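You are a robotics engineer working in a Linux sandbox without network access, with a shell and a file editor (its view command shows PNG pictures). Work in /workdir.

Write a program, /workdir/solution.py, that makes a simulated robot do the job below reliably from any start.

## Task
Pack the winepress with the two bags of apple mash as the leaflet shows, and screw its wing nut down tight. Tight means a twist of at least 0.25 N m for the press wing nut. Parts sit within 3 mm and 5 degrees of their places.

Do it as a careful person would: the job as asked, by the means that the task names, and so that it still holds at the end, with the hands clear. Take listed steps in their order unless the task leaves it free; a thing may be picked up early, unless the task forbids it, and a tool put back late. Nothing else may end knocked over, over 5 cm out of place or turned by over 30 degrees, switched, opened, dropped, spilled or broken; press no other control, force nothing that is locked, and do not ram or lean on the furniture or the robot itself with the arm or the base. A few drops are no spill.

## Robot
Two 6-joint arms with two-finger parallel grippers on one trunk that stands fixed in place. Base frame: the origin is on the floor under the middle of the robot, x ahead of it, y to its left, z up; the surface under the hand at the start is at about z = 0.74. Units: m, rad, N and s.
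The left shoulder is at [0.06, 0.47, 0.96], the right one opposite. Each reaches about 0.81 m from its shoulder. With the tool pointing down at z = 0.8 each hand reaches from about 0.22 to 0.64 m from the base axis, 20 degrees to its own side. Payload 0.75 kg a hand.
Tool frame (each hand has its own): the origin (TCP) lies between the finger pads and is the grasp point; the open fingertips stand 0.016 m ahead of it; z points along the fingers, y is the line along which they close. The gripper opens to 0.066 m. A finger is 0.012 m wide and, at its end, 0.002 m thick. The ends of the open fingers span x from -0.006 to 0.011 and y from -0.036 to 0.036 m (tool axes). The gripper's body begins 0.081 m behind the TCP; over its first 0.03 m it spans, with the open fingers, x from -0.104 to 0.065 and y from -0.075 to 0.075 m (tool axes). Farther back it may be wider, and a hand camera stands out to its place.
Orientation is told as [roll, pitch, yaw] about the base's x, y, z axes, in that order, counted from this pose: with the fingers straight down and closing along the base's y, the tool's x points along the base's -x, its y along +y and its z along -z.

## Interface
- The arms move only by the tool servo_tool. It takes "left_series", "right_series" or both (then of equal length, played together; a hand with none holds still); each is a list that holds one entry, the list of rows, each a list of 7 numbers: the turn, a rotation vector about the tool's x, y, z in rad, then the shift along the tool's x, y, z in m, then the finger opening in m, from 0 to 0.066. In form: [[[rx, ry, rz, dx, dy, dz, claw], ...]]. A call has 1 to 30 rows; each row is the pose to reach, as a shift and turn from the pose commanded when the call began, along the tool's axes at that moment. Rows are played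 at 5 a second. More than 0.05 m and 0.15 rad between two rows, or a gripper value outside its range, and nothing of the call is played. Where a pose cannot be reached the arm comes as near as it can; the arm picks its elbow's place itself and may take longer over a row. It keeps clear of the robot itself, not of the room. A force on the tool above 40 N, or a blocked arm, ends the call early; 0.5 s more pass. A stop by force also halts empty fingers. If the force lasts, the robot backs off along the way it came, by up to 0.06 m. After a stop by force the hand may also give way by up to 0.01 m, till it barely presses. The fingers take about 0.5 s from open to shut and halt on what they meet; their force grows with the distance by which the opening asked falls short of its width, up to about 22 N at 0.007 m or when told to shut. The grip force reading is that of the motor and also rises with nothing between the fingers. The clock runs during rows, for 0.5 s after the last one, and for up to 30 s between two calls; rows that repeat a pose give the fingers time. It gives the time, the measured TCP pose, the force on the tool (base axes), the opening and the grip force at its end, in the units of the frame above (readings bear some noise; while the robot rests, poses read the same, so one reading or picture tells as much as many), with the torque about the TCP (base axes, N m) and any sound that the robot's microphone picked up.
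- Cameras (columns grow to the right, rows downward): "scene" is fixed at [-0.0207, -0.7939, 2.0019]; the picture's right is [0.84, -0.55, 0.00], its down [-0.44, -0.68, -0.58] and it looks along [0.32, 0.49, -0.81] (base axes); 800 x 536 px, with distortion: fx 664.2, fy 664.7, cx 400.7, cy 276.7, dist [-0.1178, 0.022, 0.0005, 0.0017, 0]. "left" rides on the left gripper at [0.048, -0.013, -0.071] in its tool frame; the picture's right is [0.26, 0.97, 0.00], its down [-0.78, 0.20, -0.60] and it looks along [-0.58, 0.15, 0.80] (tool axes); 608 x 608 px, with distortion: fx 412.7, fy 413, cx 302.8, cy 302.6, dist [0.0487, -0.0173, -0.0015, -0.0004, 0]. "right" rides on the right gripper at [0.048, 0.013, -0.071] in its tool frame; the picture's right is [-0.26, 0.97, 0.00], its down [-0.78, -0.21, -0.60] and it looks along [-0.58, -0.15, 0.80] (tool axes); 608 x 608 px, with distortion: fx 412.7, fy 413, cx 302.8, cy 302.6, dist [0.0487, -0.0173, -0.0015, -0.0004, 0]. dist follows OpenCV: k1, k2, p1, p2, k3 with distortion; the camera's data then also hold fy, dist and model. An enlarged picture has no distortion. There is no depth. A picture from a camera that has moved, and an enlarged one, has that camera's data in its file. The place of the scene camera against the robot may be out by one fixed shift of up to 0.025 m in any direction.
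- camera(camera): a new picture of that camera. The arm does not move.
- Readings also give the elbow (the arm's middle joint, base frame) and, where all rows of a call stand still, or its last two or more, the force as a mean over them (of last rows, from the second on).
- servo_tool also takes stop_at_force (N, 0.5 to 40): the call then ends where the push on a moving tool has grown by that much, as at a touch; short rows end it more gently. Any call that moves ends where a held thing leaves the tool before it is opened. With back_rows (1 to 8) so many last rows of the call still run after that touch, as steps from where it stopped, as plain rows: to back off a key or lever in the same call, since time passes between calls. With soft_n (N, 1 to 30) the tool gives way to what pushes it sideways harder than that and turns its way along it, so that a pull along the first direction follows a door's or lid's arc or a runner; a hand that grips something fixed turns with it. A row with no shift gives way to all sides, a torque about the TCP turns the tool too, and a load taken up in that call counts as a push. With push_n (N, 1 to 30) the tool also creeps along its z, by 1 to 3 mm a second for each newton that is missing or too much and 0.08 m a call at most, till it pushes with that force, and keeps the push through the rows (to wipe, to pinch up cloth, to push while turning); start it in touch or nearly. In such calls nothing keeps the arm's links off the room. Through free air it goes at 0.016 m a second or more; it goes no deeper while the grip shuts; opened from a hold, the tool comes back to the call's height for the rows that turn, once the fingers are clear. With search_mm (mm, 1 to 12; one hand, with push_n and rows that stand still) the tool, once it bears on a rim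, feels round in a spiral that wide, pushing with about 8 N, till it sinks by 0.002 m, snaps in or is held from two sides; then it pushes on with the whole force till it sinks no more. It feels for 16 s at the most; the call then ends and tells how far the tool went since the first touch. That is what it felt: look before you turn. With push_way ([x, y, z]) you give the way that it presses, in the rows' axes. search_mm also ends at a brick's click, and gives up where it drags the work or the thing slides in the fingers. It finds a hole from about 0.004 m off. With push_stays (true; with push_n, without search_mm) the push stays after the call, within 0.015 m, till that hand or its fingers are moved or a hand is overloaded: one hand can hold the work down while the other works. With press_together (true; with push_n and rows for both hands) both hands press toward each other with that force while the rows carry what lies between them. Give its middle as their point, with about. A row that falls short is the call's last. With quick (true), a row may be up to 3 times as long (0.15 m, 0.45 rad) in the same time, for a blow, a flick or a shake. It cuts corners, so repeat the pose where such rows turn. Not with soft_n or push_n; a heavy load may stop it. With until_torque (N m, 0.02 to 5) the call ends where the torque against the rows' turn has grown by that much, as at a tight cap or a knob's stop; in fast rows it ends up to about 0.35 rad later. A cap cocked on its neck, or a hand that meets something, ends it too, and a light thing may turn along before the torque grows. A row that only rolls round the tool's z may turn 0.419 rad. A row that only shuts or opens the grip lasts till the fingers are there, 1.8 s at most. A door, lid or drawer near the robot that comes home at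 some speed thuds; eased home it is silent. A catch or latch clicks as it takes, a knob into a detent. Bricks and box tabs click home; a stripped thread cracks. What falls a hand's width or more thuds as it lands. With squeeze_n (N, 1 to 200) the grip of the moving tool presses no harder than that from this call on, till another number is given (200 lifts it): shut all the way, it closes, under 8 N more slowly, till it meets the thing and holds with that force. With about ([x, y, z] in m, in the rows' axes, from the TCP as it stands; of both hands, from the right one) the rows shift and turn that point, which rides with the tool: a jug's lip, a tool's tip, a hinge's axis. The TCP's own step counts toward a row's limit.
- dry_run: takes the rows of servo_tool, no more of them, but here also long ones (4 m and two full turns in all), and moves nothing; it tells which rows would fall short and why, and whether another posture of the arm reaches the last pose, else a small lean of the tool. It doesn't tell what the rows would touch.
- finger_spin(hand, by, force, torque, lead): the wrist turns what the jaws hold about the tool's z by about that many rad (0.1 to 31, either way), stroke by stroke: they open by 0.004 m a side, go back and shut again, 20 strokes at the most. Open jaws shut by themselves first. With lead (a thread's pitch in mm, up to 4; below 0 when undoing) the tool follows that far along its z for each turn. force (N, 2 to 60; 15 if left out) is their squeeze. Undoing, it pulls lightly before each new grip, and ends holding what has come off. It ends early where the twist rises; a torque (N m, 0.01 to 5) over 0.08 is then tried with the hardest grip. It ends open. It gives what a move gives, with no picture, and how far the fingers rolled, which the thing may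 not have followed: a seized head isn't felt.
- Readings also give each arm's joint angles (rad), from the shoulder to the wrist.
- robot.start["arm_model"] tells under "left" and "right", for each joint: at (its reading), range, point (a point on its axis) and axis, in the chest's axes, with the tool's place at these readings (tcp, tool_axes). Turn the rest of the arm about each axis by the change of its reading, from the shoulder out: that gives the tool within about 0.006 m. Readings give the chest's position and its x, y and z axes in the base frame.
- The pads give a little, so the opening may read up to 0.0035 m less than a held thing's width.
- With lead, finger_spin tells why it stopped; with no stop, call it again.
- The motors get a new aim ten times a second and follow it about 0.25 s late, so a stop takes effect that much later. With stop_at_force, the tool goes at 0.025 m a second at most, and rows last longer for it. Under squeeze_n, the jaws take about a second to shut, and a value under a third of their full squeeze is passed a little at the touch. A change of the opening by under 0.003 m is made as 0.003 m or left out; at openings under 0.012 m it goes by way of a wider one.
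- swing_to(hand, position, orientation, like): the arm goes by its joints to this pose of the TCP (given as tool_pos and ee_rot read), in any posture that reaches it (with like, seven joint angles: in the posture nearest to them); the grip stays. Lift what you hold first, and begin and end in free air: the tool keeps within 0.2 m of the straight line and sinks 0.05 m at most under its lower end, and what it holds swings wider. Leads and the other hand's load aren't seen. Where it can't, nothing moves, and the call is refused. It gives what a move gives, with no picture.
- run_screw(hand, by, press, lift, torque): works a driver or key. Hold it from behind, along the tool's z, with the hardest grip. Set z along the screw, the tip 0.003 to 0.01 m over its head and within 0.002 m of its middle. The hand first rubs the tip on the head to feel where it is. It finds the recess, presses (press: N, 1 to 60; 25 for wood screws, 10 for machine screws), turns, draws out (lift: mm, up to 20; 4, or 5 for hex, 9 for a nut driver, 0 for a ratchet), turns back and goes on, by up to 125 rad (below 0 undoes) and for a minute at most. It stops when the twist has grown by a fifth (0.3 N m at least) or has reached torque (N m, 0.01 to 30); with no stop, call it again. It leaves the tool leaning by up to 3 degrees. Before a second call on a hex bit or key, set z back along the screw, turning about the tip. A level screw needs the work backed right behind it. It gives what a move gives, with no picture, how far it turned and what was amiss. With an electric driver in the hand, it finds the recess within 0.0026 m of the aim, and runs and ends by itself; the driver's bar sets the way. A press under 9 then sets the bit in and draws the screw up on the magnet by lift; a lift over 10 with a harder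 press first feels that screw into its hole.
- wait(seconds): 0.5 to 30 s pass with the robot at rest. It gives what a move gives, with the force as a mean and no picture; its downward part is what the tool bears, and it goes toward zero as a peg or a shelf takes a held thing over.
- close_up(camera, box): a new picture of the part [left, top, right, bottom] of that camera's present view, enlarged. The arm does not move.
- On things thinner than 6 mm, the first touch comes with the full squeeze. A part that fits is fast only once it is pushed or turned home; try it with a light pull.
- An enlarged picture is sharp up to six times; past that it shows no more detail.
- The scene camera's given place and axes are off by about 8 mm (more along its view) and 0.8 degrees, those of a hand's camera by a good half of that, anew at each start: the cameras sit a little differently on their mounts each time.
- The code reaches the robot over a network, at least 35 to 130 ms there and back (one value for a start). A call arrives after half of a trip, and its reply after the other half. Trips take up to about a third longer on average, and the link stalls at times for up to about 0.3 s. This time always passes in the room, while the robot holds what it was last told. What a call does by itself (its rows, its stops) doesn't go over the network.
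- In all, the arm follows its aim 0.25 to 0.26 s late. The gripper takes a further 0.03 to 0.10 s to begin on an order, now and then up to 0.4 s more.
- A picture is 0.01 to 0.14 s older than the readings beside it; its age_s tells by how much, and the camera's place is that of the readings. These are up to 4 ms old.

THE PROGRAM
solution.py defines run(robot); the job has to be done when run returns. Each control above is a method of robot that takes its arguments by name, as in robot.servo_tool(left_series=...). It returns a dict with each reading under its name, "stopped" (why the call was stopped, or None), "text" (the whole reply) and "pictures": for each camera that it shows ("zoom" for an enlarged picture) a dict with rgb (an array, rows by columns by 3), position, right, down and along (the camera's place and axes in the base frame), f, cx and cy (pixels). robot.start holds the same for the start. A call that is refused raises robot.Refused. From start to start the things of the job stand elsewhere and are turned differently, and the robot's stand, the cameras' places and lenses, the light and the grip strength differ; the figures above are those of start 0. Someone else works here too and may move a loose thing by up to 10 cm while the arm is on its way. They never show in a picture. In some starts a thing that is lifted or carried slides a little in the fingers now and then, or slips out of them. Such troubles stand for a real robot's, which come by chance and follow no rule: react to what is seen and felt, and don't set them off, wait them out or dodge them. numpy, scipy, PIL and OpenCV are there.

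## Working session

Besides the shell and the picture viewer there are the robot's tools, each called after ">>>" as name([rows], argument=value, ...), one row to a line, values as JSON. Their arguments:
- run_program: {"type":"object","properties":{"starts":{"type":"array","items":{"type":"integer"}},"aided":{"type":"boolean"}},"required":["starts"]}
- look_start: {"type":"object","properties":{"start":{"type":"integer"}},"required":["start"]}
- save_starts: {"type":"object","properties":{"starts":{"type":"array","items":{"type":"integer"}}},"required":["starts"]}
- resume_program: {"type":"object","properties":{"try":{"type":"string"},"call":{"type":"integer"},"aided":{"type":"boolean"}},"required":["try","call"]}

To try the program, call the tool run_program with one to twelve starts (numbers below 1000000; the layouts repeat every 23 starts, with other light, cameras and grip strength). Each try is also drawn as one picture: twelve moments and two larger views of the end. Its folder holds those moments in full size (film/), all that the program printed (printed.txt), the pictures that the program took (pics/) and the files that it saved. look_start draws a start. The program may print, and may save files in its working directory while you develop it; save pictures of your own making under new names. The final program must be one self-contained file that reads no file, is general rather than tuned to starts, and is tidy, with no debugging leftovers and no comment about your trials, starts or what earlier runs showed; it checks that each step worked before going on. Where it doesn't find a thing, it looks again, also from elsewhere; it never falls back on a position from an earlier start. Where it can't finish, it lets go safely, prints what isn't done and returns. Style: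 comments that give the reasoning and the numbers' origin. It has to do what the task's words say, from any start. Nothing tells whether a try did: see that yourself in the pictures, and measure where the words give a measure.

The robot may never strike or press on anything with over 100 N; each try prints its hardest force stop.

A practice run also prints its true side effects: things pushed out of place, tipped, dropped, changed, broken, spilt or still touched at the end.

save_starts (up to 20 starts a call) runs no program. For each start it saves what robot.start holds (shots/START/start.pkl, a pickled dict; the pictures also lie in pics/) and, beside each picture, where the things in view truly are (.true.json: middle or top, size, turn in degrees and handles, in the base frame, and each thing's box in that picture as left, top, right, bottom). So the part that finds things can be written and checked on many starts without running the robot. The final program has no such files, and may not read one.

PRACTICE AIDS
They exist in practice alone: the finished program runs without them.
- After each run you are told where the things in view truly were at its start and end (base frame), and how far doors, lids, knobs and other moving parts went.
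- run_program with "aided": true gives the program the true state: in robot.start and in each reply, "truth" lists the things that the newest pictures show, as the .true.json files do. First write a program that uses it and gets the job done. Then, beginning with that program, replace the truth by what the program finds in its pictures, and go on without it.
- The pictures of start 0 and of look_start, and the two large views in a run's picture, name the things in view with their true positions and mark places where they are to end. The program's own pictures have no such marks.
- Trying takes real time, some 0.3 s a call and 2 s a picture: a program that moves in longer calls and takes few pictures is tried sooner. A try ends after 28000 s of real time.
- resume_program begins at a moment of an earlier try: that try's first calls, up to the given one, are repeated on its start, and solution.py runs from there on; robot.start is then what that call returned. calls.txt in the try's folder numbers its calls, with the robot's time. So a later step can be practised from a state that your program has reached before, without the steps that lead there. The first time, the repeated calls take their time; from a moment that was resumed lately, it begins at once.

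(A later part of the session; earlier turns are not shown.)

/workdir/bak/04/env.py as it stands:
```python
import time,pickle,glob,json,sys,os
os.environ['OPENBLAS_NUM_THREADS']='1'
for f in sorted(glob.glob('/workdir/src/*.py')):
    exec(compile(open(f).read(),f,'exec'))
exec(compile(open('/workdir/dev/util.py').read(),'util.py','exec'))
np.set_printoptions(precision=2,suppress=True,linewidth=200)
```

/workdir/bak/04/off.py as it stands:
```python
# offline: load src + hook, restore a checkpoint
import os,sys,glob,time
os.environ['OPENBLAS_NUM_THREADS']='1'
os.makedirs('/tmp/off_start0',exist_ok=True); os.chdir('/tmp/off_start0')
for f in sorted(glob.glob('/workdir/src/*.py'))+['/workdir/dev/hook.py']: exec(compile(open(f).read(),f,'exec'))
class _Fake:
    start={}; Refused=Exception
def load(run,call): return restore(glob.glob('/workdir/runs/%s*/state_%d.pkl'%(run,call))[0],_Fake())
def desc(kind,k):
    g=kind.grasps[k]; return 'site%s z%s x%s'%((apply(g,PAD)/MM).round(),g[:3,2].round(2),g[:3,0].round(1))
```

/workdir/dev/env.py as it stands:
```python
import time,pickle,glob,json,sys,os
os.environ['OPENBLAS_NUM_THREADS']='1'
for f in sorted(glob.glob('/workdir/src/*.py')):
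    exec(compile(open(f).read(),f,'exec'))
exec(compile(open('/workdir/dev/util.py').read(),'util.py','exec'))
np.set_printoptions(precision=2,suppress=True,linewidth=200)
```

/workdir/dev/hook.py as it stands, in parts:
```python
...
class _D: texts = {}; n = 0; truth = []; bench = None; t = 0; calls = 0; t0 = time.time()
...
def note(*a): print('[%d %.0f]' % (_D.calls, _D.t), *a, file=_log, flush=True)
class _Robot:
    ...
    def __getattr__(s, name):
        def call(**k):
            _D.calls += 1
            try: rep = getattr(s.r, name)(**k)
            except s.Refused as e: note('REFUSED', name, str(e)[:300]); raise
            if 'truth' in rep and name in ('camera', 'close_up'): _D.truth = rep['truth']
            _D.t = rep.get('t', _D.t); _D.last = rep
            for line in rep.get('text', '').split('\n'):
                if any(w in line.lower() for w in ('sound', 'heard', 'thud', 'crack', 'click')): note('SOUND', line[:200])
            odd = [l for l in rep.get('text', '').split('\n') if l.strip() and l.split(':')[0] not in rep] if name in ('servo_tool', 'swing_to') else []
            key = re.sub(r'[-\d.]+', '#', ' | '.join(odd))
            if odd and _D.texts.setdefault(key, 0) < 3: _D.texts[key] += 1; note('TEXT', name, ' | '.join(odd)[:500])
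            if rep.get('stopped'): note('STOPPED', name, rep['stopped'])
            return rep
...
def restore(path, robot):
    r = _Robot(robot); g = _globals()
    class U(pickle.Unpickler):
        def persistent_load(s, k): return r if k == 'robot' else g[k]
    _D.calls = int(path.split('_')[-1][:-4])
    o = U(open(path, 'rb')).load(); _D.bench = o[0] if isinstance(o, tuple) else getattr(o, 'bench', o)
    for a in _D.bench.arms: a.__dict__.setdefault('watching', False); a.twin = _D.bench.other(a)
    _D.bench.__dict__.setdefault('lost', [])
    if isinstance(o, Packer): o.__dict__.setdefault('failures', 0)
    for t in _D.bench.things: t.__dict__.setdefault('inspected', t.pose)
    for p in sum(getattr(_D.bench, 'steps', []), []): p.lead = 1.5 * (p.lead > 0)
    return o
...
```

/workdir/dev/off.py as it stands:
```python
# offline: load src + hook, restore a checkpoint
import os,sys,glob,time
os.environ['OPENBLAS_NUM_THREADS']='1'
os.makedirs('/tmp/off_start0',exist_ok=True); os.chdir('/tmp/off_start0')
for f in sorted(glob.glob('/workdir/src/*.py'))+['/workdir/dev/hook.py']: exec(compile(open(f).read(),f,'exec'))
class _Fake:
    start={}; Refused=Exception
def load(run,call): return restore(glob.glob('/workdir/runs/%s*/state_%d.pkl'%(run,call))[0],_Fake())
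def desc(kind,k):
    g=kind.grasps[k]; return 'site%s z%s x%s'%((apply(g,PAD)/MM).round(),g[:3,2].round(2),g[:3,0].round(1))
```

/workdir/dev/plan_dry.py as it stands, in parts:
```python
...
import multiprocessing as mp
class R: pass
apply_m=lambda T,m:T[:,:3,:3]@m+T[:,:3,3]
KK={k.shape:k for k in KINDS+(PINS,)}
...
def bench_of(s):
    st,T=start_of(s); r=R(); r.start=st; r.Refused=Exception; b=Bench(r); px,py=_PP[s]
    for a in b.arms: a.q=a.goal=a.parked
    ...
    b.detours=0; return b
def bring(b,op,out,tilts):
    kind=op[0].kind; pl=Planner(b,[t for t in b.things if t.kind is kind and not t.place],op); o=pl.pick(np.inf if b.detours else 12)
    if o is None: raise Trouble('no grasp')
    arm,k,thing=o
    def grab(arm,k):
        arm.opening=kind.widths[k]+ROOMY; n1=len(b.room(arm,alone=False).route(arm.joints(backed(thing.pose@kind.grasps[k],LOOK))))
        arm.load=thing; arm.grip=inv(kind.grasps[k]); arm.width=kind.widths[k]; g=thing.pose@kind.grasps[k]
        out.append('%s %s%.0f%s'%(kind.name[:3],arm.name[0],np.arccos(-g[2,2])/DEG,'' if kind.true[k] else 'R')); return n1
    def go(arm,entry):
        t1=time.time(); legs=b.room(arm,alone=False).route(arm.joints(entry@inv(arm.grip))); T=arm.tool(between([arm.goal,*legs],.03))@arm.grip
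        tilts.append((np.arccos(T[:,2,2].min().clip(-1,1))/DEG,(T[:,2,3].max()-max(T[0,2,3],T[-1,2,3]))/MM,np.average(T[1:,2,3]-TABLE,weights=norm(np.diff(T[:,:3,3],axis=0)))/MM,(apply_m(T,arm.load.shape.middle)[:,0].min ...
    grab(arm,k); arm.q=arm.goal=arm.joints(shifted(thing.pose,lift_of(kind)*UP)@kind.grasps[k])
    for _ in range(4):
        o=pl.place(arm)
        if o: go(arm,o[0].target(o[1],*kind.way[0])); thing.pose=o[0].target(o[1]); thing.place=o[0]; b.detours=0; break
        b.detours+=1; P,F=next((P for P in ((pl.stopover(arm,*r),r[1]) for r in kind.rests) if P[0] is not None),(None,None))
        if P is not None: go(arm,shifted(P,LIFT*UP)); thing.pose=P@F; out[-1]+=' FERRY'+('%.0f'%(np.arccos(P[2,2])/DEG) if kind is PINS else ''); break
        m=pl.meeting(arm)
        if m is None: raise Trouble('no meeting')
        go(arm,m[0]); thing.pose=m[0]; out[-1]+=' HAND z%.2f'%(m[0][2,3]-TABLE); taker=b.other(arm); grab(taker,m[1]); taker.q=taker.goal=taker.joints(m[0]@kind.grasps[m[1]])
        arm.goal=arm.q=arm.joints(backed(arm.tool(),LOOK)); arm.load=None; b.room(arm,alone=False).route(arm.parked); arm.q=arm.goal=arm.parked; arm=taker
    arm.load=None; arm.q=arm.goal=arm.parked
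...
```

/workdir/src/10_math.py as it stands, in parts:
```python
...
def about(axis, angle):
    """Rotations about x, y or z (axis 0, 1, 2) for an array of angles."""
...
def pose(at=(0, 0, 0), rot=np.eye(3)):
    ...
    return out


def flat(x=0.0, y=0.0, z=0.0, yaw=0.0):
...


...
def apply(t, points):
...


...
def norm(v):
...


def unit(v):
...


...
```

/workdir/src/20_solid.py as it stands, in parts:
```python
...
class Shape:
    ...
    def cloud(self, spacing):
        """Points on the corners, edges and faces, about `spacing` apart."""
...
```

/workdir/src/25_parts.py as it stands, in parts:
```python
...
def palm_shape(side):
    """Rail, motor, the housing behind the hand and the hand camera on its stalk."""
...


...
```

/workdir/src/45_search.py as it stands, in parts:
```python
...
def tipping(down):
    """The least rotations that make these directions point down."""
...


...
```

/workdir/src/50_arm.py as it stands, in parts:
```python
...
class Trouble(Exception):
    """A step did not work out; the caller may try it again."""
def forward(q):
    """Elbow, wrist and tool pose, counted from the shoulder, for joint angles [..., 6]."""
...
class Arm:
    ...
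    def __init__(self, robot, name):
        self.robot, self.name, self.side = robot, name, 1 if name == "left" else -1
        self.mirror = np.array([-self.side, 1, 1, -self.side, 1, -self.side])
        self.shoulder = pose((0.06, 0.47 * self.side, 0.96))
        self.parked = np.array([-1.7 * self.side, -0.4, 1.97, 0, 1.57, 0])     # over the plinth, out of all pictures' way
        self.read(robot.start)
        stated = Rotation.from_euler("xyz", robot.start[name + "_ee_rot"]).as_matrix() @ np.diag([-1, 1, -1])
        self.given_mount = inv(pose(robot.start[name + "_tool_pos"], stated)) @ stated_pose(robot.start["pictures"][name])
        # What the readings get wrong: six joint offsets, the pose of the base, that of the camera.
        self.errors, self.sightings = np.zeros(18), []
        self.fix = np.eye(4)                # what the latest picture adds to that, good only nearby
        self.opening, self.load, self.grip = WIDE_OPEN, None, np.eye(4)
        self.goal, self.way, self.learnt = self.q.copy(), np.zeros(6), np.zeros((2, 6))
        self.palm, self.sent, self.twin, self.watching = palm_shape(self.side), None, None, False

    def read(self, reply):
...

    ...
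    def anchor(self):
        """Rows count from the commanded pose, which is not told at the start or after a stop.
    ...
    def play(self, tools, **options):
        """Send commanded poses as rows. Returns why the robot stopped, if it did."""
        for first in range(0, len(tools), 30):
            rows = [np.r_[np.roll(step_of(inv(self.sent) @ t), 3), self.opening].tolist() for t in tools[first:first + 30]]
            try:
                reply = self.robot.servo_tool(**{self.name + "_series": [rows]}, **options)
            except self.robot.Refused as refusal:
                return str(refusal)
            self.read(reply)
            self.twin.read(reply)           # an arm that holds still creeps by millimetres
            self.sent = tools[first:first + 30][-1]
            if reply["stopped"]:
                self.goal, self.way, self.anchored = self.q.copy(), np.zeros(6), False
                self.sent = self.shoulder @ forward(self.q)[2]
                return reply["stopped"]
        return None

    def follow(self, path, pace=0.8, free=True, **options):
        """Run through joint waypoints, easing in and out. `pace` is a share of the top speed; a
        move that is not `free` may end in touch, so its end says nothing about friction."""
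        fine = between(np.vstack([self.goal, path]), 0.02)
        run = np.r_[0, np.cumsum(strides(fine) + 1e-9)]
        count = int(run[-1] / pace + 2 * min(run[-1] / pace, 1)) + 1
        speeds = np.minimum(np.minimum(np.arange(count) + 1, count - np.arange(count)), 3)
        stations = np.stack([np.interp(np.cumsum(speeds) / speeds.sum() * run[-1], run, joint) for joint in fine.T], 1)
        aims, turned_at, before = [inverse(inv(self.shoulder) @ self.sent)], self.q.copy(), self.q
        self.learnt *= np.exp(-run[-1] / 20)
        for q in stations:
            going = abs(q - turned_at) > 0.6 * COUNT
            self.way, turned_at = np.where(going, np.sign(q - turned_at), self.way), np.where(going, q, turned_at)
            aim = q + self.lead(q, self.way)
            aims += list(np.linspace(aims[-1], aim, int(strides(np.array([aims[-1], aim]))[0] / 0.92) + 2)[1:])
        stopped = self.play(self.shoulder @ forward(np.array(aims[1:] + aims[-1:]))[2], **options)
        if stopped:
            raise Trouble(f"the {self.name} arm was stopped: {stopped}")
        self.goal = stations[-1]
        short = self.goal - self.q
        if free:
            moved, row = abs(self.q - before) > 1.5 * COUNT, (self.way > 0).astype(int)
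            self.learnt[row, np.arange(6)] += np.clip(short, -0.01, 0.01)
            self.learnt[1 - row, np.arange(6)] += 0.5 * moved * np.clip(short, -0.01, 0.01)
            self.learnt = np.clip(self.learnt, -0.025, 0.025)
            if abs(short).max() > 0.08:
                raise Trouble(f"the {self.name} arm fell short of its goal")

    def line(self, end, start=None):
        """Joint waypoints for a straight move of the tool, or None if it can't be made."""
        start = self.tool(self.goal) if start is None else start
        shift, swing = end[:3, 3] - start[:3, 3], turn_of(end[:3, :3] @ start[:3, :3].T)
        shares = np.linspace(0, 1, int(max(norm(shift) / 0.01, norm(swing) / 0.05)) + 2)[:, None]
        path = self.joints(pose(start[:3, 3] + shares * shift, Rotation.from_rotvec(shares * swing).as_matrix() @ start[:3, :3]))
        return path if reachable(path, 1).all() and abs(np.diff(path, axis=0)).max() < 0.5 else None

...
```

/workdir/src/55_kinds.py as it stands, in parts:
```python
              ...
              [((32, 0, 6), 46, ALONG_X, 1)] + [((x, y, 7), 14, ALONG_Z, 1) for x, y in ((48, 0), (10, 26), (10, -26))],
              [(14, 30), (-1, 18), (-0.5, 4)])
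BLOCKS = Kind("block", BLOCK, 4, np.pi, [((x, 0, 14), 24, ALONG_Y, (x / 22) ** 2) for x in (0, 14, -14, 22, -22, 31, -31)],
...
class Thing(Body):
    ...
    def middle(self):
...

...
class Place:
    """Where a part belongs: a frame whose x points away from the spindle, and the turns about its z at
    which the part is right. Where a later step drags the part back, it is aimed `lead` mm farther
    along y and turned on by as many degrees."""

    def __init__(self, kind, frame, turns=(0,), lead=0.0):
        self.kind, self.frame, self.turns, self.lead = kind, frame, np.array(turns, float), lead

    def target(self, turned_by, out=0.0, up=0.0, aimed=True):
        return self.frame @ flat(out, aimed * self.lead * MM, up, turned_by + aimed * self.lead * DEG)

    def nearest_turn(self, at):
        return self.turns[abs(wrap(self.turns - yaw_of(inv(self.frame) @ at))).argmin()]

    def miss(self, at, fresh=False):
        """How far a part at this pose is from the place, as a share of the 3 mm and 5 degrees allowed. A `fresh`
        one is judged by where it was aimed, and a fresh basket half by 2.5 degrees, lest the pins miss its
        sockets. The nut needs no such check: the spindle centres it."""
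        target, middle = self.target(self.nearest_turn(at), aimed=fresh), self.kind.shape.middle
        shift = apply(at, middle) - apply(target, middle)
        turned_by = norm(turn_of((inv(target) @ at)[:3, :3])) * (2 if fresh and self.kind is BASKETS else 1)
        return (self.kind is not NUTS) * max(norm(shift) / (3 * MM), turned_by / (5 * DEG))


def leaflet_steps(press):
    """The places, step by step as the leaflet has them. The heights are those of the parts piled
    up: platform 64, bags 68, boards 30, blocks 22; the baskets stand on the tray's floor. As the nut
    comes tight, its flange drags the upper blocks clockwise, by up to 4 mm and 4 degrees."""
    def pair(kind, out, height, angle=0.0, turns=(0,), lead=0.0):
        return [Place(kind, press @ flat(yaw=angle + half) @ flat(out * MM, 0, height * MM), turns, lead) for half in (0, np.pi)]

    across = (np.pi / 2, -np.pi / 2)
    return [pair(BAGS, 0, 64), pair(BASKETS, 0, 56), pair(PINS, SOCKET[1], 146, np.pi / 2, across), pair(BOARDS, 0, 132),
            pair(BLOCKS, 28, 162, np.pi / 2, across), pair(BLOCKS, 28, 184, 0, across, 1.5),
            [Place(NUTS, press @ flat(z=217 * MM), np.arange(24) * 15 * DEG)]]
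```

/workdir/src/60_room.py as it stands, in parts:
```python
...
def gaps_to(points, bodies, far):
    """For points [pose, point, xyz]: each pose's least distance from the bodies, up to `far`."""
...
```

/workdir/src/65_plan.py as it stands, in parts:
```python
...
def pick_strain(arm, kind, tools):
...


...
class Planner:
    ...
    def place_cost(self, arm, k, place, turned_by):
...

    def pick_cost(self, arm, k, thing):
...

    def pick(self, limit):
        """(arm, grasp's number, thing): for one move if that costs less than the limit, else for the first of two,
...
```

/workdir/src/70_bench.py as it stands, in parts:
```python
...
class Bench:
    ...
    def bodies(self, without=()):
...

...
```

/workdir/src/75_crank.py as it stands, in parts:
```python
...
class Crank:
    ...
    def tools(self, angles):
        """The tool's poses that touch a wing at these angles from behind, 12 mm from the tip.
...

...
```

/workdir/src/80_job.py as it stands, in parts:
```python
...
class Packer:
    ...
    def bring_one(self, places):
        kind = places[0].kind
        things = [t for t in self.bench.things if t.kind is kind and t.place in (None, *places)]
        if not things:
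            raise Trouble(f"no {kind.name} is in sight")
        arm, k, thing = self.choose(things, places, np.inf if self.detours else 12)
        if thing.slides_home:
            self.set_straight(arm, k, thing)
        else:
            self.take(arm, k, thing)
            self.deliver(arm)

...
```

```bash
cd /workdir; python3 - <<'E'
import sys,re,glob; sys.path.insert(0,'/workdir/tools'); from ed import *
cut('50','''            self.sent = tools[first:first + 30][-1]''','''    def follow(''','''            self.sent = tools[first:first + 30][-1]
            if reply["stopped"] or "out of reach" in reply["text"]:
                self.goal, self.way, self.anchored = self.q.copy(), np.zeros(6), False
                self.sent = self.shoulder @ forward(self.q)[2]
                return reply["stopped"]
        return None

''')
cut('50','''        self.goal = stations[-1]
''','''    def line(''','''        self.goal, short = stations[-1], stations[-1] - self.q
        if not self.anchored or free and abs(short).max() > 0.045:      # more than friction: the command was cut short
            self.anchor()
            if abs(short).max() > 0.08:
                raise Trouble(f"the {self.name} arm fell short of its goal")
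        elif free:
            moved, row = abs(self.q - before) > 1.5 * COUNT, (self.way > 0).astype(int)
            self.learnt[row, np.arange(6)] += np.clip(short, -0.01, 0.01)
            self.learnt[1 - row, np.arange(6)] += 0.5 * moved * np.clip(short, -0.01, 0.01)
            self.learnt = np.clip(self.learnt, -0.025, 0.025)

''')
sub('50','self.palm, self.sent, self.twin, self.watching = palm_shape(self.side), None, None, False','self.palm, self.sent, self.twin = palm_shape(self.side), None, None\n        self.anchored = self.watching = False')
cut('55','''    """Where a part belongs:''','''    def nearest_turn''','''    """Where a part belongs: a frame whose x points away from the spindle, and the turns about its z at
    which the part is right. It may be aimed a little off that, by `lead`: mm along x and y, and degrees."""

    def __init__(self, kind, frame, turns=(0,), lead=(0, 0, 0)):
        self.kind, self.frame, self.turns, self.lead = kind, frame, np.array(turns, float), np.multiply(lead, (MM, MM, DEG))

    def target(self, turned_by, out=0.0, up=0.0, aimed=True):
        x, y, yaw = aimed * self.lead
        return self.frame @ flat(out + x, y, up, turned_by + yaw)

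''')
cut('55','''    up: platform 64, bags 68''','''            [Place(NUTS''','''    up: platform 64, bags 68, boards 30, blocks 22; the baskets stand on the tray's floor. A board is aimed
    outwards, lest the next one land on its edge. As the nut comes tight, its flange drags the upper blocks
    clockwise, by up to 4 mm and 4 degrees, so they are aimed the other way."""
    def pair(kind, out, height, angle=0.0, **more):
        return [Place(kind, press @ flat(yaw=angle + half) @ flat(out * MM, 0, height * MM), **more) for half in (0, np.pi)]

    across = (np.pi / 2, -np.pi / 2)
    return [pair(BAGS, 0, 64), pair(BASKETS, 0, 56), pair(PINS, SOCKET[1], 146, np.pi / 2, turns=across),
            pair(BOARDS, 0, 132, lead=(0.6, 0, 0)), pair(BLOCKS, 28, 162, np.pi / 2, turns=across),
            pair(BLOCKS, 28, 184, turns=across, lead=(0, 1.5, 1.5)),
''')
sub('55','[(14, 30), (-1, 18), (-0.5, 4)]','[(14, 30), (-1.1, 18), (-0.6, 4)]')
sub('dev/hook.py',"p.lead = 1.5 * (p.lead > 0)","p.lead = p.lead if np.ndim(p.lead) else np.array([0, 1.5 * MM, 1.5 * DEG]) * (p.lead > 0)")
cut('dev/hook.py',"            odd = [l for l","            if rep.get('stopped')","            for key in rep:\n                if 'reach' in key: note('SHORT', key, rep[key], [a.q for a in _D.bench.arms if a.name in key])\n")
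sub('dev/plan_dry.py',"o=pl.pick(np.inf if b.detours else 12)","o=pl.pick(np.inf if b.detours else LIMIT); tag=''\n    if o and pl.meant: tag='=%.0f'%min(c+0.5*pick_strain(a,kind,(o[2].pose@kind.grasps[k])[None])[0]+pl.place_cost(a,k,p,t)+pl.pick_cost(a,k,o[2]) for c,a,k,p,t in pl.endings if a is o[0] and k==o[1] and p is pl.meant)")
sub('dev/plan_dry.py',"'' if kind.true[k] else 'R'))","'' if kind.true[k] else 'R')+tag)")
sub('dev/plan_dry.py',"class R: pass","class R: pass\nLIMIT=float(os.environ.get('LIMIT',12))")
E
grep -n "lead" src/*.py | cut -c1-140; (LIMIT=7 python3 dev/plan_dry.py > /tmp/dry7.txt 2>&1 &)
```

```text
src/45_search.py:80:    def leads(self, shape):
src/50_arm.py:142:    def lead(self, q, way):
src/50_arm.py:157:        aim = self.q + self.lead(self.q, self.way)
src/50_arm.py:197:            aim = q + self.lead(q, self.way)
src/55_kinds.py:17:    `way` leads into the part's place: (outwards, upwards) in mm. `period` is the turn after which
src/55_kinds.py:98:    which the part is right. It may be aimed a little off that, by `lead`: mm along x and y, and degrees."""
src/55_kinds.py:100:    def __init__(self, kind, frame, turns=(0,), lead=(0, 0, 0)):
src/55_kinds.py:101:        self.kind, self.frame, self.turns, self.lead = kind, frame, np.array(turns, float), np.multiply(lead, (MM, MM, D
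src/55_kinds.py:104:        x, y, yaw = aimed * self.lead
src/55_kinds.py:130:            pair(BOARDS, 0, 132, lead=(0.6, 0, 0)), pair(BLOCKS, 28, 162, np.pi / 2, turns=across),
src/55_kinds.py:131:            pair(BLOCKS, 28, 184, turns=across, lead=(0, 1.5, 1.5)),
src/70_bench.py:224:        hints = [spot for kind in filter(self.missing, KINDS) for spot in evidence.leads(kind.shape)]
src/80_job.py:108:    def lead_in(self, arm, place, turned_by, way):
src/80_job.py:175:        self.lead_in(arm, place, turned_by, way)
```

```bash
cd /workdir; for d in runs/0{1[6-9],2[0-6]}_start*; do s=${d##*start}; [ $s -ge 2300 ] && continue; [ -f $d/log.txt ] || continue; n=$(grep -c "PUT.*wing nut" $d/log.txt); e=$(grep -E "STOPPED.*left the tool|does not lie|fingers closed" $d/log.txt | wc -l); echo "$d nut=$n slips=$e $(grep -A6 -E "STOPPED.*left the tool" $d/log.txt | grep -E "LOSE" | cut -d' ' -f3- | tr '\n' ';' | cut -c1-150)"; done | grep -v "nut=0 slips=0"; grep -h "MADE OUT" runs/0{1[6-9],2[0-6]}_start{?,??,???}/log.txt 2>/dev/null | grep -v None | cut -d' ' -f6- | cut -c1-110 | head -60
```

```text
runs/017_start2 nut=1 slips=0 
runs/019_start0 nut=1 slips=2 
runs/019_start1 nut=1 slips=0 
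runs/019_start3 nut=0 slips=2 
runs/019_start4 nut=0 slips=1 
runs/019_start5 nut=2 slips=0 
runs/019_start6 nut=2 slips=0 
runs/020_start14 nut=1 slips=0 
runs/020_start16 nut=1 slips=1 LOSE board [0.39 0.05 0.9 ];
runs/020_start17 nut=1 slips=0 
runs/020_start9 nut=1 slips=0 
runs/021_start100 nut=1 slips=1 LOSE basket half [ 0.6  -0.46  0.83];
runs/021_start102 nut=1 slips=0 
runs/021_start103 nut=1 slips=0 
runs/021_start104 nut=1 slips=0 
runs/024_start102 nut=1 slips=0 
runs/024_start104 nut=2 slips=1 
runs/024_start105 nut=1 slips=1 
runs/026_start106 nut=1 slips=2 LOSE block [0.31 0.   0.79];LOSE wing nut [ 0.5  -0.25  0.85];
runs/026_start107 nut=1 slips=0 
runs/026_start108 nut=1 slips=0 
runs/026_start109 nut=1 slips=1 LOSE block [ 0.33 -0.46  0.77];
runs/026_start110 nut=1 slips=0 
runs/026_start111 nut=1 slips=0 
basket half [ 0.4  -0.04  0.78] up [0. 0. 1.] err [ 0. -0. -0.] tilt 0
block [ 0.47 -0.35  0.75] up [0. 0. 1.] err [-1. -1. -2.] tilt 0
pin [0.4  0.07 0.74] up [ 0.01 -1.    0.05] err [ 1.  1. -0.] tilt 90
board [0.39 0.06 0.75] up [0. 0. 1.] err [ 1.  0. -1.] tilt 0
basket half [ 0.7  -0.42  0.79] up [0. 0. 1.] err [0. 1. 1.] tilt 0
block [ 0.39 -0.47  0.75] up [0. 0. 1.] err [ 1.  1. -1.] tilt 0
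block [ 0.54 -0.43  0.75] up [0. 0. 1.] err [ 2.  1. -0.] tilt 0
block [ 0.25 -0.39  0.75] up [0. 0. 1.] err [-0. -2.  1.] tilt 0
basket half [ 0.58 -0.52  0.79] up [0. 0. 1.] err [-0. -1.  1.] tilt 0
board [ 0.47 -0.07  0.89] up [ 0. -0.  1.] err [-0. -0.  1.] tilt 0
board [0.64 0.13 0.76] up [0. 0. 1.] err [-1. -1.  0.] tilt 0
bag [0.31 0.08 0.78] up [0. 0. 1.] err [ 1. -0.  2.] tilt 0
pin [0.35 0.05 0.74] up [-0.09 -0.99  0.11] err [-1. -0. -1.] tilt 90
pin [0.32 0.01 0.74] up [-0.03  1.    0.04] err [ 1.  0. -0.] tilt 90
pin [ 0.4  -0.17  0.74] up [-0.01  1.    0.03] err [ 0. -0. -1.] tilt 90
pin [0.38 0.03 0.74] up [-0.01 -1.    0.01] err [-0. -1. -0.] tilt 90
pin [0.5  0.05 0.74] up [-0.01 -0.99  0.1 ] err [-0. -1. -1.] tilt 90
wing nut [ 0.47 -0.27  0.76] up [0. 0. 1.] err [ 1. -0. -0.] tilt 0
pin [ 0.47 -0.21  0.74] up [ 0.02 -1.    0.05] err [-1. -0. -1.] tilt 90
pin [0.47 0.07 0.74] up [-0.01 -1.    0.06] err [ 2.  1. -0.] tilt 90
pin [ 0.48 -0.21  0.74] up [ 0.01 -1.    0.04] err [-1. -1. -2.] tilt 90
pin [ 0.48 -0.21  0.74] up [-0.01  1.    0.02] err [-1. -0. -0.] tilt 90
bag [0.43 0.08 0.78] up [0. 0. 1.] err [2. 0. 1.] tilt 0
bag [0.43 0.08 0.78] up [0. 0. 1.] err [2. 0. 2.] tilt 0
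bag [0.43 0.08 0.78] up [0. 0. 1.] err [2. 0. 2.] tilt 0
bag [0.43 0.08 0.78] up [0. 0. 1.] err [1. 0. 2.] tilt 0
bag [0.43 0.08 0.78] up [0. 0. 1.] err [1. 1. 2.] tilt 0
bag [0.43 0.08 0.78] up [0. 0. 1.] err [1. 1. 2.] tilt 0
bag [0.43 0.08 0.78] up [0. 0. 1.] err [1. 0. 2.] tilt 0
bag [0.43 0.08 0.78] up [0. 0. 1.] err [1. 1. 2.] tilt 0
bag [0.43 0.08 0.78] up [0. 0. 1.] err [ 1. -0.  2.] tilt 0
bag [0.43 0.08 0.78] up [0. 0. 1.] err [1. 0. 3.] tilt 0
bag [0.43 0.08 0.78] up [0. 0. 1.] err [ 1. -0.  1.] tilt 0
bag [0.43 0.08 0.78] up [0. 0. 1.] err [1. 1. 3.] tilt 0
bag [0.43 0.08 0.78] up [0. 0. 1.] err [1. 0. 2.] tilt 0
bag [0.43 0.08 0.78] up [0. 0. 1.] err [1. 1. 2.] tilt 0
bag [0.43 0.08 0.78] up [0. 0. 1.] err [2. 0. 3.] tilt 0
bag [0.43 0.08 0.78] up [0. 0. 1.] err [ 2. -0.  2.] tilt 0
bag [0.43 0.08 0.78] up [0. 0. 1.] err [0. 0. 2.] tilt 0
bag [0.43 0.08 0.78] up [0. 0. 1.] err [1. 1. 2.] tilt 0
bag [0.43 0.08 0.78] up [0. 0. 1.] err [1. 0. 4.] tilt 0
bag [0.43 0.08 0.78] up [0. 0. 1.] err [1. 1. 2.] tilt 0
pin [ 0.46 -0.23  0.76] up [-0.1   0.83 -0.54] err [-18.  -1.  10.] tilt 83
pin [ 0.32 -0.17  0.74] up [-0.01 -1.   -0.06] err [1. 0. 1.] tilt 90
basket half [0.51 0.16 0.79] up [0. 0. 1.] err [3. 0. 3.] tilt 0
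pin [ 0.34 -0.05  0.74] up [-0.04  1.   -0.03] err [ 0. -0. -1.] tilt 90
pin [ 0.32 -0.03  0.74] up [-0.01 -1.    0.  ] err [ 0. -1. -1.] tilt 90
block [ 0.3  -0.    0.75] up [ 0.   -1.    0.08] err [1. 1. 1.] tilt 0
wing nut [ 0.48 -0.26  0.76] up [0. 0. 1.] err [-1. -1. -1.] tilt 0
basket half [0.51 0.16 0.79] up [0. 0. 1.] err [3. 0. 2.] tilt 0
pin [0.4  0.09 0.74] up [ 0.    1.   -0.02] err [ 1. -0.  1.] tilt 90
block [ 0.34 -0.46  0.75] up [0. 0. 1.] err [ 1.  0. -0.] tilt 0
bag [0.34 0.2  0.78] up [0. 0. 1.] err [-1. -0.  1.] tilt 0
```

```bash
cd /workdir; ls -d runs/*_start{2,3,4}??? ; for d in runs/*_start46??; do echo == $d; grep -E "INJECT|MADE OUT.*err" $d/log.txt | cut -d' ' -f3- | sed 's/MADE OUT f[0-9]*/   ->/' | cut -c1-100; done; cat /tmp/dry7.txt
```

```text
runs/020_start2302
runs/020_start2307
runs/020_start2310
runs/020_start2318
runs/021_start4601
runs/021_start4604
runs/021_start4607
runs/021_start4613
== runs/021_start4601
INJECT wing nut [ 0.47 -0.23  0.82] above table 45
   -> wing nut [ 0.48 -0.21  0.76] up [0. 0. 1.] err [ 0. -0. -0.] tilt 0
INJECT block [ 0.41 -0.27  0.83] above table 67
   -> block [ 0.35 -0.31  0.75] up [0. 0. 1.] err [-1.  0. -1.] tilt 90
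INJECT block [ 0.49 -0.26  0.84] above table 70
   -> block [ 0.49 -0.28  0.75] up [0. 0. 1.] err [-1. -0. -0.] tilt 0
INJECT pin [ 0.41 -0.14  0.92] above table 130
   -> pin [ 0.4  -0.26  0.74] up [0.01 1.   0.04] err [-0. -0. -1.] tilt 90
INJECT pin [ 0.44 -0.21  0.88] above table 92
   -> pin [ 0.39 -0.21  0.74] up [-0.   -0.99  0.16] err [ 0.  0. -3.] tilt 90
INJECT board [0.41 0.01 0.9 ] above table 124
   -> board [ 0.42 -0.    0.81] up [ 0.03  0.07 -1.  ] err [ -0.   1. -14.] tilt 5
INJECT board [0.4  0.03 0.93] above table 139
   -> board [0.43 0.13 0.76] up [ 0.67  0.   -0.74] err [1. 1. 1.] tilt 138
INJECT bag [0.31 0.07 0.85] above table 51
   -> bag [0.36 0.03 0.77] up [0.99 0.03 0.15] err [-0.  1.  2.] tilt 81
INJECT bag [0.54 0.06 0.9 ] above table 99
   -> bag [0.6  0.03 0.76] up [-1.   -0.    0.01] err [0. 0. 2.] tilt 90
INJECT basket half [ 0.58 -0.19  0.95] above table 114
   -> basket half [ 0.58 -0.24  0.77] up [-0.96 -0.29  0.  ] err [-1.  0. -0.] tilt 90
   -> block [ 0.6  -0.36  0.75] up [0. 0. 1.] err [-0. -0.  0.] tilt 0
INJECT basket half [0.41 0.04 0.98] above table 144
   -> basket half [0.45 0.11 0.79] up [-0.68  0.73  0.04] err [-0. -0.  2.] tilt 88
   -> board [0.47 0.06 0.77] up [ 0.52 -0.26 -0.81] err [26. 11. -2.] tilt 146
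== runs/021_start4604
INJECT wing nut [ 0.5  -0.28  0.95] above table 174
   -> wing nut [ 0.43 -0.39  0.76] up [0. 0. 1.] err [-0. -0.  0.] tilt 0
INJECT block [ 0.46 -0.47  0.85] above table 85
   -> block [ 0.46 -0.47  0.75] up [0. 0. 1.] err [-0. -0. -0.] tilt 0
INJECT block [ 0.37 -0.36  0.84] above table 81
   -> block [ 0.36 -0.38  0.75] up [ 0. -1.  0.] err [ 0. -0.  1.] tilt 90
INJECT pin [ 0.36 -0.29  0.85] above table 62
   -> pin [ 0.39 -0.2   0.74] up [ 0.01 -1.    0.02] err [ 1.  1. -1.] tilt 90
INJECT pin [ 0.43 -0.28  0.9 ] above table 113
INJECT board [0.5  0.11 0.86] above table 93
   -> board [0.49 0.09 0.76] up [-0.27  0.13  0.95] err [-1. -0. -1.] tilt 18
INJECT board [ 0.32 -0.09  0.8 ] above table 22
   -> board [ 0.32 -0.1   0.75] up [0. 0. 1.] err [-0.  0. -0.] tilt 0
   -> board [0.5  0.08 0.75] up [0. 0. 1.] err [-1. -1. -0.] tilt 0
   -> bag [0.32 0.16 0.78] up [0. 0. 1.] err [-1. -2.  2.] tilt 0
   -> pin [ 0.55 -0.3   0.75] up [-0.75 -0.59  0.29] err [ -8.  -0. -11.] tilt 180
INJECT bag [ 0.43 -0.07  0.95] above table 141
   -> bag [ 0.38 -0.06  0.77] up [-0.97  0.23  0.07] err [-0. -1.  1.] tilt 94
INJECT basket half [ 0.57 -0.23  0.95] above table 112
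   -> basket half [ 0.63 -0.23  0.77] up [-0.98  0.19  0.  ] err [-1. -0. -0.] tilt 90
INJECT basket half [ 0.39 -0.21  0.96] above table 129
   -> basket half [ 0.47 -0.16  0.85] up [0.09 0.08 0.99] err [-0.  0.  1.] tilt 7
== runs/021_start4607
INJECT wing nut [ 0.47 -0.34  0.9 ] above table 124
   -> wing nut [ 0.4  -0.37  0.76] up [0. 0. 1.] err [-1. -0. -0.] tilt 0
   -> bag [0.39 0.05 0.77] up [0. 0. 1.] err [-1. -1.  0.] tilt 0
   -> board [0.34 0.16 0.75] up [0. 0. 1.] err [-0. -1. -0.] tilt 0
   -> board [0.41 0.32 0.75] up [0. 0. 1.] err [-1.  0. -1.] tilt 0
INJECT block [ 0.41 -0.12  1.04] above table 282
   -> block [ 0.43 -0.01  0.75] up [0. 0. 1.] err [-1. -0. -0.] tilt 0
INJECT block [ 0.49 -0.4   0.9 ] above table 134
   -> block [ 0.51 -0.4   0.75] up [0. 0. 1.] err [0. 0. 0.] tilt 0
INJECT pin [ 0.38 -0.28  0.88] above table 99
   -> pin [ 0.38 -0.29  0.74] up [-0.02 -1.    0.  ] err [ 0.  0. -1.] tilt 90
INJECT board [0.31 0.15 0.79] above table 17
   -> board [0.31 0.16 0.75] up [0. 0. 1.] err [-0. -1. -1.] tilt 0
INJECT board [ 0.37 -0.17  1.01] above table 242
   -> board [ 0.41 -0.18  0.82] up [ 0.   -0.01  1.  ] err [-1. -0.  1.] tilt 0
   -> bag [0.39 0.05 0.77] up [0. 0. 1.] err [-1. -0.  0.] tilt 0
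   -> bag [ 0.32 -0.02  0.77] up [0. 0. 1.] err [-1. -1. -0.] tilt 0
   -> board [ 0.41 -0.18  0.8 ] up [-0.   -0.03 -1.  ] err [ -1.  -1. -14.] tilt 0
INJECT basket half [ 0.39 -0.27  0.98] above table 147
   -> basket half [ 0.37 -0.28  0.79] up [-0.95 -0.2   0.24] err [-4. -3.  4.] tilt 76
INJECT basket half [ 0.48 -0.01  0.95] above table 109
   -> board [ 0.41 -0.18  0.82] up [ 0. -0.  1.] err [-1. -1.  1.] tilt 0
   -> basket half [ 0.49 -0.01  0.77] up [-0.98  0.19  0.  ] err [-1.  1.  0.] tilt 90
== runs/021_start4613
INJECT wing nut [ 0.56 -0.26  0.85] above table 85
   -> wing nut [ 0.52 -0.24  0.76] up [0. 0. 1.] err [ 1. -1. -0.] tilt 0
INJECT block [ 0.52 -0.2   0.98] above table 213
   -> block [ 0.58 -0.23  0.78] up [-1. -0.  0.] err [0. 0. 1.] tilt 90
INJECT block [ 0.51 -0.42  0.87] above table 105
   -> block [ 0.51 -0.44  0.75] up [0. 0. 1.] err [ 0. -0.  1.] tilt 0
INJECT pin [ 0.4  -0.23  0.87] above table 84
INJECT pin [ 0.37 -0.27  0.85] above table 58
   -> pin [ 0.39 -0.16  0.76] up [ 1.   -0.01 -0.01] err [ 0. -0. -1.] tilt 90
   -> pin [ 0.42 -0.15  0.76] up [ 0.01  0.02 -1.  ] err [-0. -1. -2.] tilt 180
INJECT board [0.54 0.05 0.93] above table 158
   -> board [0.59 0.12 0.76] up [0. 0. 1.] err [ 1. -1.  1.] tilt 0
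INJECT board [0.42 0.08 0.88] above table 101
   -> board [0.41 0.05 0.75] up [0. 0. 1.] err [ 2.  1. -1.] tilt 0
INJECT bag [ 0.57 -0.14  0.93] above table 122
   -> bag [ 0.54 -0.12  0.83] up [0.99 0.1  0.08] err [-2. -0.  2.] tilt 84
INJECT bag [ 0.37 -0.08  0.91] above table 106
   -> bag [ 0.36 -0.03  0.77] up [0. 0. 1.] err [ 1. -0.  1.] tilt 0
   -> board [0.42 0.06 0.76] up [0. 0. 1.] err [1. 1. 0.] tilt 0
INJECT basket half [0.66 0.12 0.89] above table 45
   -> basket half [0.68 0.05 0.77] up [-1.   -0.05  0.  ] err [ 1. -2.  2.] tilt 90
   -> basket half [ 0.51 -0.33  0.78] up [-0.87  0.5   0.  ] err [-1. -0. -0.] tilt 90
   -> block [ 0.57 -0.23  0.77] up [0.44 0.9  0.01] err [-0. -1.  0.] tilt 90ls: cannot access 'runs/*_start3???': No such file or directory
```

```bash
cd /workdir; while pgrep -f plan_dry.py >/dev/null; do sleep 5; done; cat /tmp/dry7.txt | sed 's/; / /g'; for d in runs/021_start46*; do echo $d $(ls $d/state_* | sed 's/.*state_//' | sort -n | tail -1); done
```

```text
0 64s bag r28=2 bag l0 FERRY bag r28=2 bas r28=1 bas l0 FERRY bas r28=1 pin r10=0 pin r36=1 boa l44=3 boa l0 FERRY boa r28=1 blo r28=1 blo r28=1 blo r10=1 blo r28=2 win r20=1 crank r24
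1 37s bag r28=2 bag l36=4 bas r28=1 bas l20 FERRY bas r36=1 pin r10=0 pin r36=3 boa l28=1 boa l44=2 blo r28=1 blo r28=1 blo r20=1 blo r28=1 win r20=1 crank r24
2 40s bag r20=1 bag l36=3 bas r28=1 bas r36=3 pin r0=0 pin r28=1 boa l44=2 boa l0 FERRY boa r28=1 blo r28=1 blo r28=1 blo r20=1 blo r28=1 win r20=0 crank r16
3 46s bag r20=3 bag l44=7 bas r28=1 bas l28 FERRY bas r28=1 pin r10=0 pin r36=1 boa r28=1 boa l0 FERRY boa r28=1 blo r28=1 blo r28=1 blo r20=1 blo r28=1 win r20=0 crank r24
4 24s bag r20=2 bag l44=5 bas r28=1 bas r28=2 pin r0=0 pin r10=0 boa l44=4 boa l20 FERRY boa r20=1 blo r28=1 blo r28=1 blo r20=1 blo r28=1 win r10=0 crank r12
5 23s bag l28=2 bag r44=6 bas l28=1 bas r36=3 pin r20=0 pin l28=1 boa l28=1 boa l44=3 blo r28=1 blo r52=6 blo r28=1 blo r44=7 win r44=4 crank r40
6 37s bag r28=2 bag l28 FERRY bag r44=4 bas r28=1 bas l20 FERRY bas r44=4 pin r20=0 pin r44=2 boa r44=3 boa l0 FERRY boa r28=1 blo r28=1 blo r36=1 blo r28=1 blo r46R FERRY blo r44=6 win r28=2 crank r32
7 33s bag r20=2 bag r28=3 bas r44=3 bas l44=5 pin r0=0 pin r10=0 boa l52=7 boa l0 FERRY boa r20=1 blo r28=1 blo r28=1 blo r20=1 blo r28=1 win r10=0 crank r12
8 48s bag r28=2 bag l10 FERRY bag r20=2 bas r28=1 bas l52 FERRY bas r28=1 pin r0=0 pin r20=0 boa l0 FERRY boa r28=1 boa l0 FERRY boa r28=1 blo r28=1 blo r28=1 blo r20=1 blo r28=1 win r20=0 crank r20
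9 45s bag r28=2 bag r44=6 bas r28=1 bas l36 FERRY bas r36=2 pin r20=0 pin r44=2 boa l0 FERRY boa r28=1 boa l28 FERRY boa r44=3 blo r28=1 blo r36=1 blo r28=1 blo r52=7 win r28=1 crank r32
10 42s bag r20=1 bag l28=4 bas r28=1 bas l44=4 pin r0=0 pin r28=1 boa l36=3 boa l0 FERRY boa r28=1 blo r28=1 blo r28=1 blo r20=1 blo r28=1 win r20=0 crank r16
11 41s bag r20=1 bag l20 FERRY bag r28=2 bas r28=1 bas r36=5 pin r0=0 pin r10=0 boa l44=4 boa l10 FERRY boa r20=1 blo r28=1 blo r28=1 blo r20=1 blo r10=1 win r10=0 crank r12
12 50s bag r28=2 bag l10 FERRY bag r28=2 bas r28=1 bas l44 FERRY bas r28=1 pin r10=0 pin r36=1 boa l44=3 boa l28 FERRY boa r28=1 blo r20=1 blo r28=1 blo r20=1 blo r28=1 win r20=3 crank r24
13 51s bag r28=2 bag r36=3 bas r28=1 bas l52 FERRY bas r28=1 pin r10=0 pin r28=2 boa l44=3 boa l10 FERRY boa r28=1 blo r28=1 blo r28=1 blo r20=1 blo r28=1 win r36=1 crank r24
14 37s bag l36=3 bag l0 FERRY bag r28=2 bas r36=1 bas l36=1 pin r10=0 pin r44=1 boa l28=1 boa l44=2 blo r20=1 blo r28=1 blo r28=1 blo r10=2 win r20=1 crank r24
15 55s bag r20=1 bag l0 FERRY bag r28=2 bas l44=1 bas r36 FERRY bas r28=1 pin r0=0 pin r28=1 boa l36=3 boa l0 FERRY boa r28=1 blo r28=1 blo r28=1 blo r20=1 blo r28=1 win r20=1 crank r16
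16 28s bag l44=3 bag l20 FERRY bag l28=2 bas r28=1 bas l36=3 pin r20=0 pin r52 FERRY90 pin l30=3 boa l28=1 boa l44=3 blo r28=1 blo r52=6 blo r28=1 blo r52=6 win r36=2 crank r40
17 48s bag r20=2 bag l0 FERRY bag r28=2 bas r28=1 bas l36 FERRY bas r28=1 pin r10=0 pin r36=1 boa l0 FERRY boa r28=1 boa l24R FERRY boa r28=2 blo r28=1 blo r28=1 blo r20=1 blo r25R FERRY blo r28=1 win r28=3 crank r24
18 40s bag r28=2 bag l28=2 bas l36=3 bas r44=7 pin r10=0 pin r44=1 boa l28=3 boa l36=4 blo r28=1 blo r28=1 blo r28=1 blo r0=4 win r20=1 crank r24
19 58s bag l0 FERRY bag r20=2 bag l10 FERRY bag r28=2 bas r28=1 bas l52 FERRY bas r28=1 pin r10=0 pin r36=1 boa l44=4 boa l0 FERRY boa r28=1 blo r28=1 blo r28=1 blo r20=1 blo r27R FERRY blo r28=1 win r20=1 crank r24
tilt, extra height, mean height, edge, legs, time*10 percentiles 0 10 50 75 90 100 [[  0.   1.   7.  15.  25.  90.]
 [  0.   0.  21.  74. 121. 174.]
 [ 18.  30. 129. 156. 175. 208.]
 [  7.  61. 122. 180. 257. 360.]
 [  1.   2.   3.   4.   4.   6.]
 [  1.   4.  12.  18.  38. 221.]]
runs/021_start4601 558.pkl
runs/021_start4604 697.pkl
runs/021_start4607 1045.pkl
runs/021_start4613 558.pkl
```

```bash
cd /workdir; sed -i 's/np.inf if self.detours else 12)/np.inf if self.detours else 7.5)/' src/80_job.py; sed -i "s/'LIMIT',12/'LIMIT',7.5/" dev/plan_dry.py; cat > dev/lying_dry.py <<'E'
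exec(open('/workdir/dev/plan_dry.py').read().split("if __name__")[0])
# attitude: direction (own axes) that points down
ATT={'bas_back':(BASKETS,(1,0,0),.25),'bas_face':(BASKETS,(-1,0,0),0),'bas_head':(BASKETS,(0,0,1),0),
 'boa_head':(BOARDS,(0,0,1),0),'boa_tilt':(BOARDS,(-.67,0,.74),0),'boa_edge':(BOARDS,(-1,0,0),0),
 'nut_head':(NUTS,(0,0,1),0),'nut_side':(NUTS,(0,.85,.53),0),'blo_side':(BLOCKS,(0,1,0),0),'blo_end':(BLOCKS,(1,0,0),0),'blo_up':(BLOCKS,(0,0,-1),0),
 'pin_flat':(PINS,(0,1,0),0),'pin_edge':(PINS,(1,0,0),0),'pin_head':(PINS,(0,0,1),0),
 'bag_face':(BAGS,(-1,0,0),0),'bag_back':(BAGS,(1,0,0),.1),'bag_up':(BAGS,(0,0,-1),0),'bas_up':(BASKETS,(0,0,-1),0),'boa_up':(BOARDS,(0,0,-1),0),'nut_up':(NUTS,(0,0,-1),0)}
def scene(name,seed):
    kind,down,rock=ATT[name]; rng=np.random.default_rng(seed); s=int(rng.integers(20)); b=bench_of(s); b.steps=steps=leaflet_steps(b.press.pose)
    n=[i for i,p in enumerate(steps) if p[0].kind is kind][0]
    todo=[p for st in steps[:n] for p in st]+([steps[n][rng.integers(2)]] if rng.random()<.5 and kind is not NUTS else [])
    for p in todo:
        t=[t for t in b.things if t.kind is p.kind and not t.place][0]; t.place=p; t.pose=p.target(p.turns[0]); t.resting=True
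    t=[t for t in b.things if t.kind is kind and not t.place][-1]; home=t.middle
    b.things=[u for u in b.things if u is t or u.kind is not kind or u.place]
    for _ in range(500):
        d=about(2,rng.normal(0,rock))@unit(np.array(down,float)); rot=about(2,rng.uniform(0,7))@tipping(d).as_matrix()
        xy=(home+(b.press.pose[:3,3]-home)*rng.uniform(0,1.1)+rng.normal(0,.05,3))[:2]
        P=pose((*xy,0),rot)@pose(-kind.shape.middle); P[2,3]+=TABLE-apply(P,kind.shape.corners)[:,2].min()
        pts=apply(P,kind.shape.cloud(6*MM))
        if pts[:,0].min()>b.area[0] and gaps_to(pts[None].astype(np.float32),b.bodies([t]),3*MM)[0]>MM and norm(xy-b.press.pose[:2,3])>.085: break
    t.pose=P; b.detours=0
    return b,t,[p for p in steps[n] if p not in todo],s
def case(a):
    name,seed=a; b,t,op,s=scene(name,seed); out=[]; t0=time.time(); d=(t.middle-b.press.pose[:3,3])[:2]; head='%s %d L%d at %s r%.0f:'%(name,seed,s,t.middle[:2],norm(d)/MM)
    try:
        for it in range(4):
            if not t.place: bring(b,op,out,[])
    except Trouble as e: out.append('!!! %s'%e)
    return head+' '+' '.join(o[4:] for o in out)+('' if t.place else '  FAIL')+' %.0fs'%(time.time()-t0)
if __name__=='__main__':
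    n=int(sys.argv[1])
    with mp.Pool(2) as pool:
        for r in pool.imap(case,[(name,k) for name in sys.argv[2:] for k in range(n)]): print(r,flush=True)
E
timeout 570 python3 dev/lying_dry.py 10 bas_back bas_face boa_head boa_tilt nut_side
```

```text
bas_back 0 L17 at [ 0.59 -0.36] r274: r24 FERRY r36=1 3s
bas_back 1 L9 at [ 0.65 -0.37] r286: r22 HAND z0.21 l78 FERRY r28=1 7s
bas_back 2 L16 at [ 0.61 -0.16] r195: r9 HAND z0.21 l56 12s
bas_back 3 L16 at [ 0.66 -0.19] r248: r43 no clear way for the right arm  FAIL 10s
bas_back 4 L14 at [ 0.58 -0.13] r155: r10 HAND z0.09 l29 10s
bas_back 5 L13 at [ 0.65 -0.3 ] r246: r39 FERRY r28=1 5s
bas_back 6 L8 at [ 0.65 -0.54] r414: r44 FERRY r28=1 3s
bas_back 7 L18 at [ 0.51 -0.16] r121: r11 no clear way for the right arm  FAIL 7s
bas_back 8 L14 at [ 0.62 -0.15] r203: r38 FERRY r28=1 7s
bas_back 9 L8 at [ 0.65 -0.45] r336: r10 HAND z0.15 l79 FERRY r28=1 7s
bas_face 0 L17 at [ 0.64 -0.15] r146: no grasp  FAIL 1s
bas_face 1 L9 at [ 0.65 -0.37] r286: r56=4 7s
bas_face 2 L16 at [ 0.61 -0.16] r195: r68R 4s
bas_face 3 L16 at [ 0.59 -0.24] r253: no grasp  FAIL 1s
bas_face 4 L14 at [ 0.58 -0.13] r155: no grasp  FAIL 2s
bas_face 5 L13 at [ 0.65 -0.3 ] r246: r58R FERRY r28=1 4s
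bas_face 6 L8 at [ 0.65 -0.54] r414: r56 FERRY r28=1 3s
bas_face 7 L18 at [ 0.55 -0.17] r156: no grasp  FAIL 2s
bas_face 8 L14 at [ 0.62 -0.15] r203: no grasp  FAIL 1s
bas_face 9 L8 at [ 0.65 -0.45] r336: r51 FERRY r28=1 4s
boa_head 0 L17 at [ 0.52 -0.  ] r101: no grasp  FAIL 0s
boa_head 1 L9 at [0.66 0.11] r236: no grasp  FAIL 0s
boa_head 2 L16 at [0.38 0.18] r217: l8 HAND z0.19 r105 4s
boa_head 3 L16 at [0.35 0.14] r201: l8 HAND z0.19 r105 4s
boa_head 4 L14 at [0.45 0.09] r136: no grasp  FAIL 0s
boa_head 5 L13 at [0.56 0.17] r277: l16 HAND z0.19 r82 3s
boa_head 6 L8 at [0.6  0.26] r422: l8 HAND z0.13 r90 4s
boa_head 7 L18 at [0.41 0.22] r277: l8 HAND z0.19 r82 4s
boa_head 8 L14 at [0.46 0.16] r214: l8 HAND z0.20 r90 5s
boa_head 9 L8 at [0.61 0.05] r223: no grasp  FAIL 0s
boa_tilt 0 L17 at [ 0.52 -0.  ] r101: l53 no clear way for the left arm  FAIL 9s
boa_tilt 1 L9 at [0.66 0.11] r236: l53 HAND z0.11 r74 3s
boa_tilt 2 L16 at [0.38 0.18] r217: l49 HAND z0.16 r31 6s
boa_tilt 3 L16 at [0.35 0.14] r201: l48 HAND z0.11 r87 4s
boa_tilt 4 L14 at [0.45 0.09] r136: l49 HAND z0.11 r84 5s
boa_tilt 5 L13 at [0.56 0.17] r277: l43 HAND z0.19 r91 4s
boa_tilt 6 L8 at [0.6  0.26] r422: l48 HAND z0.12 r79 4s
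boa_tilt 7 L18 at [0.41 0.22] r277: l49 HAND z0.11 r84 5s
boa_tilt 8 L14 at [0.46 0.16] r214: l58 HAND z0.11 r69 4s
boa_tilt 9 L8 at [0.61 0.05] r223: l43 HAND z0.13 r90 5s
nut_side 0 L17 at [ 0.51 -0.23] r130: no grasp  FAIL 1s
nut_side 1 L9 at [ 0.61 -0.24] r148: no grasp  FAIL 0s
nut_side 2 L16 at [ 0.57 -0.11] r132: no grasp  FAIL 0s
nut_side 3 L16 at [ 0.52 -0.36] r358: no grasp  FAIL 0s
nut_side 4 L14 at [ 0.45 -0.15] r102: no grasp  FAIL 1s
nut_side 5 L13 at [ 0.53 -0.26] r159: no grasp  FAIL 1s
nut_side 6 L8 at [ 0.5  -0.31] r165: no grasp  FAIL 0s
nut_side 7 L18 at [ 0.39 -0.18] r140: no grasp  FAIL 0s
nut_side 8 L14 at [ 0.45 -0.16] r114: no grasp  FAIL 1s
nut_side 9 L8 at [ 0.56 -0.24] r104: no grasp  FAIL 1s
```

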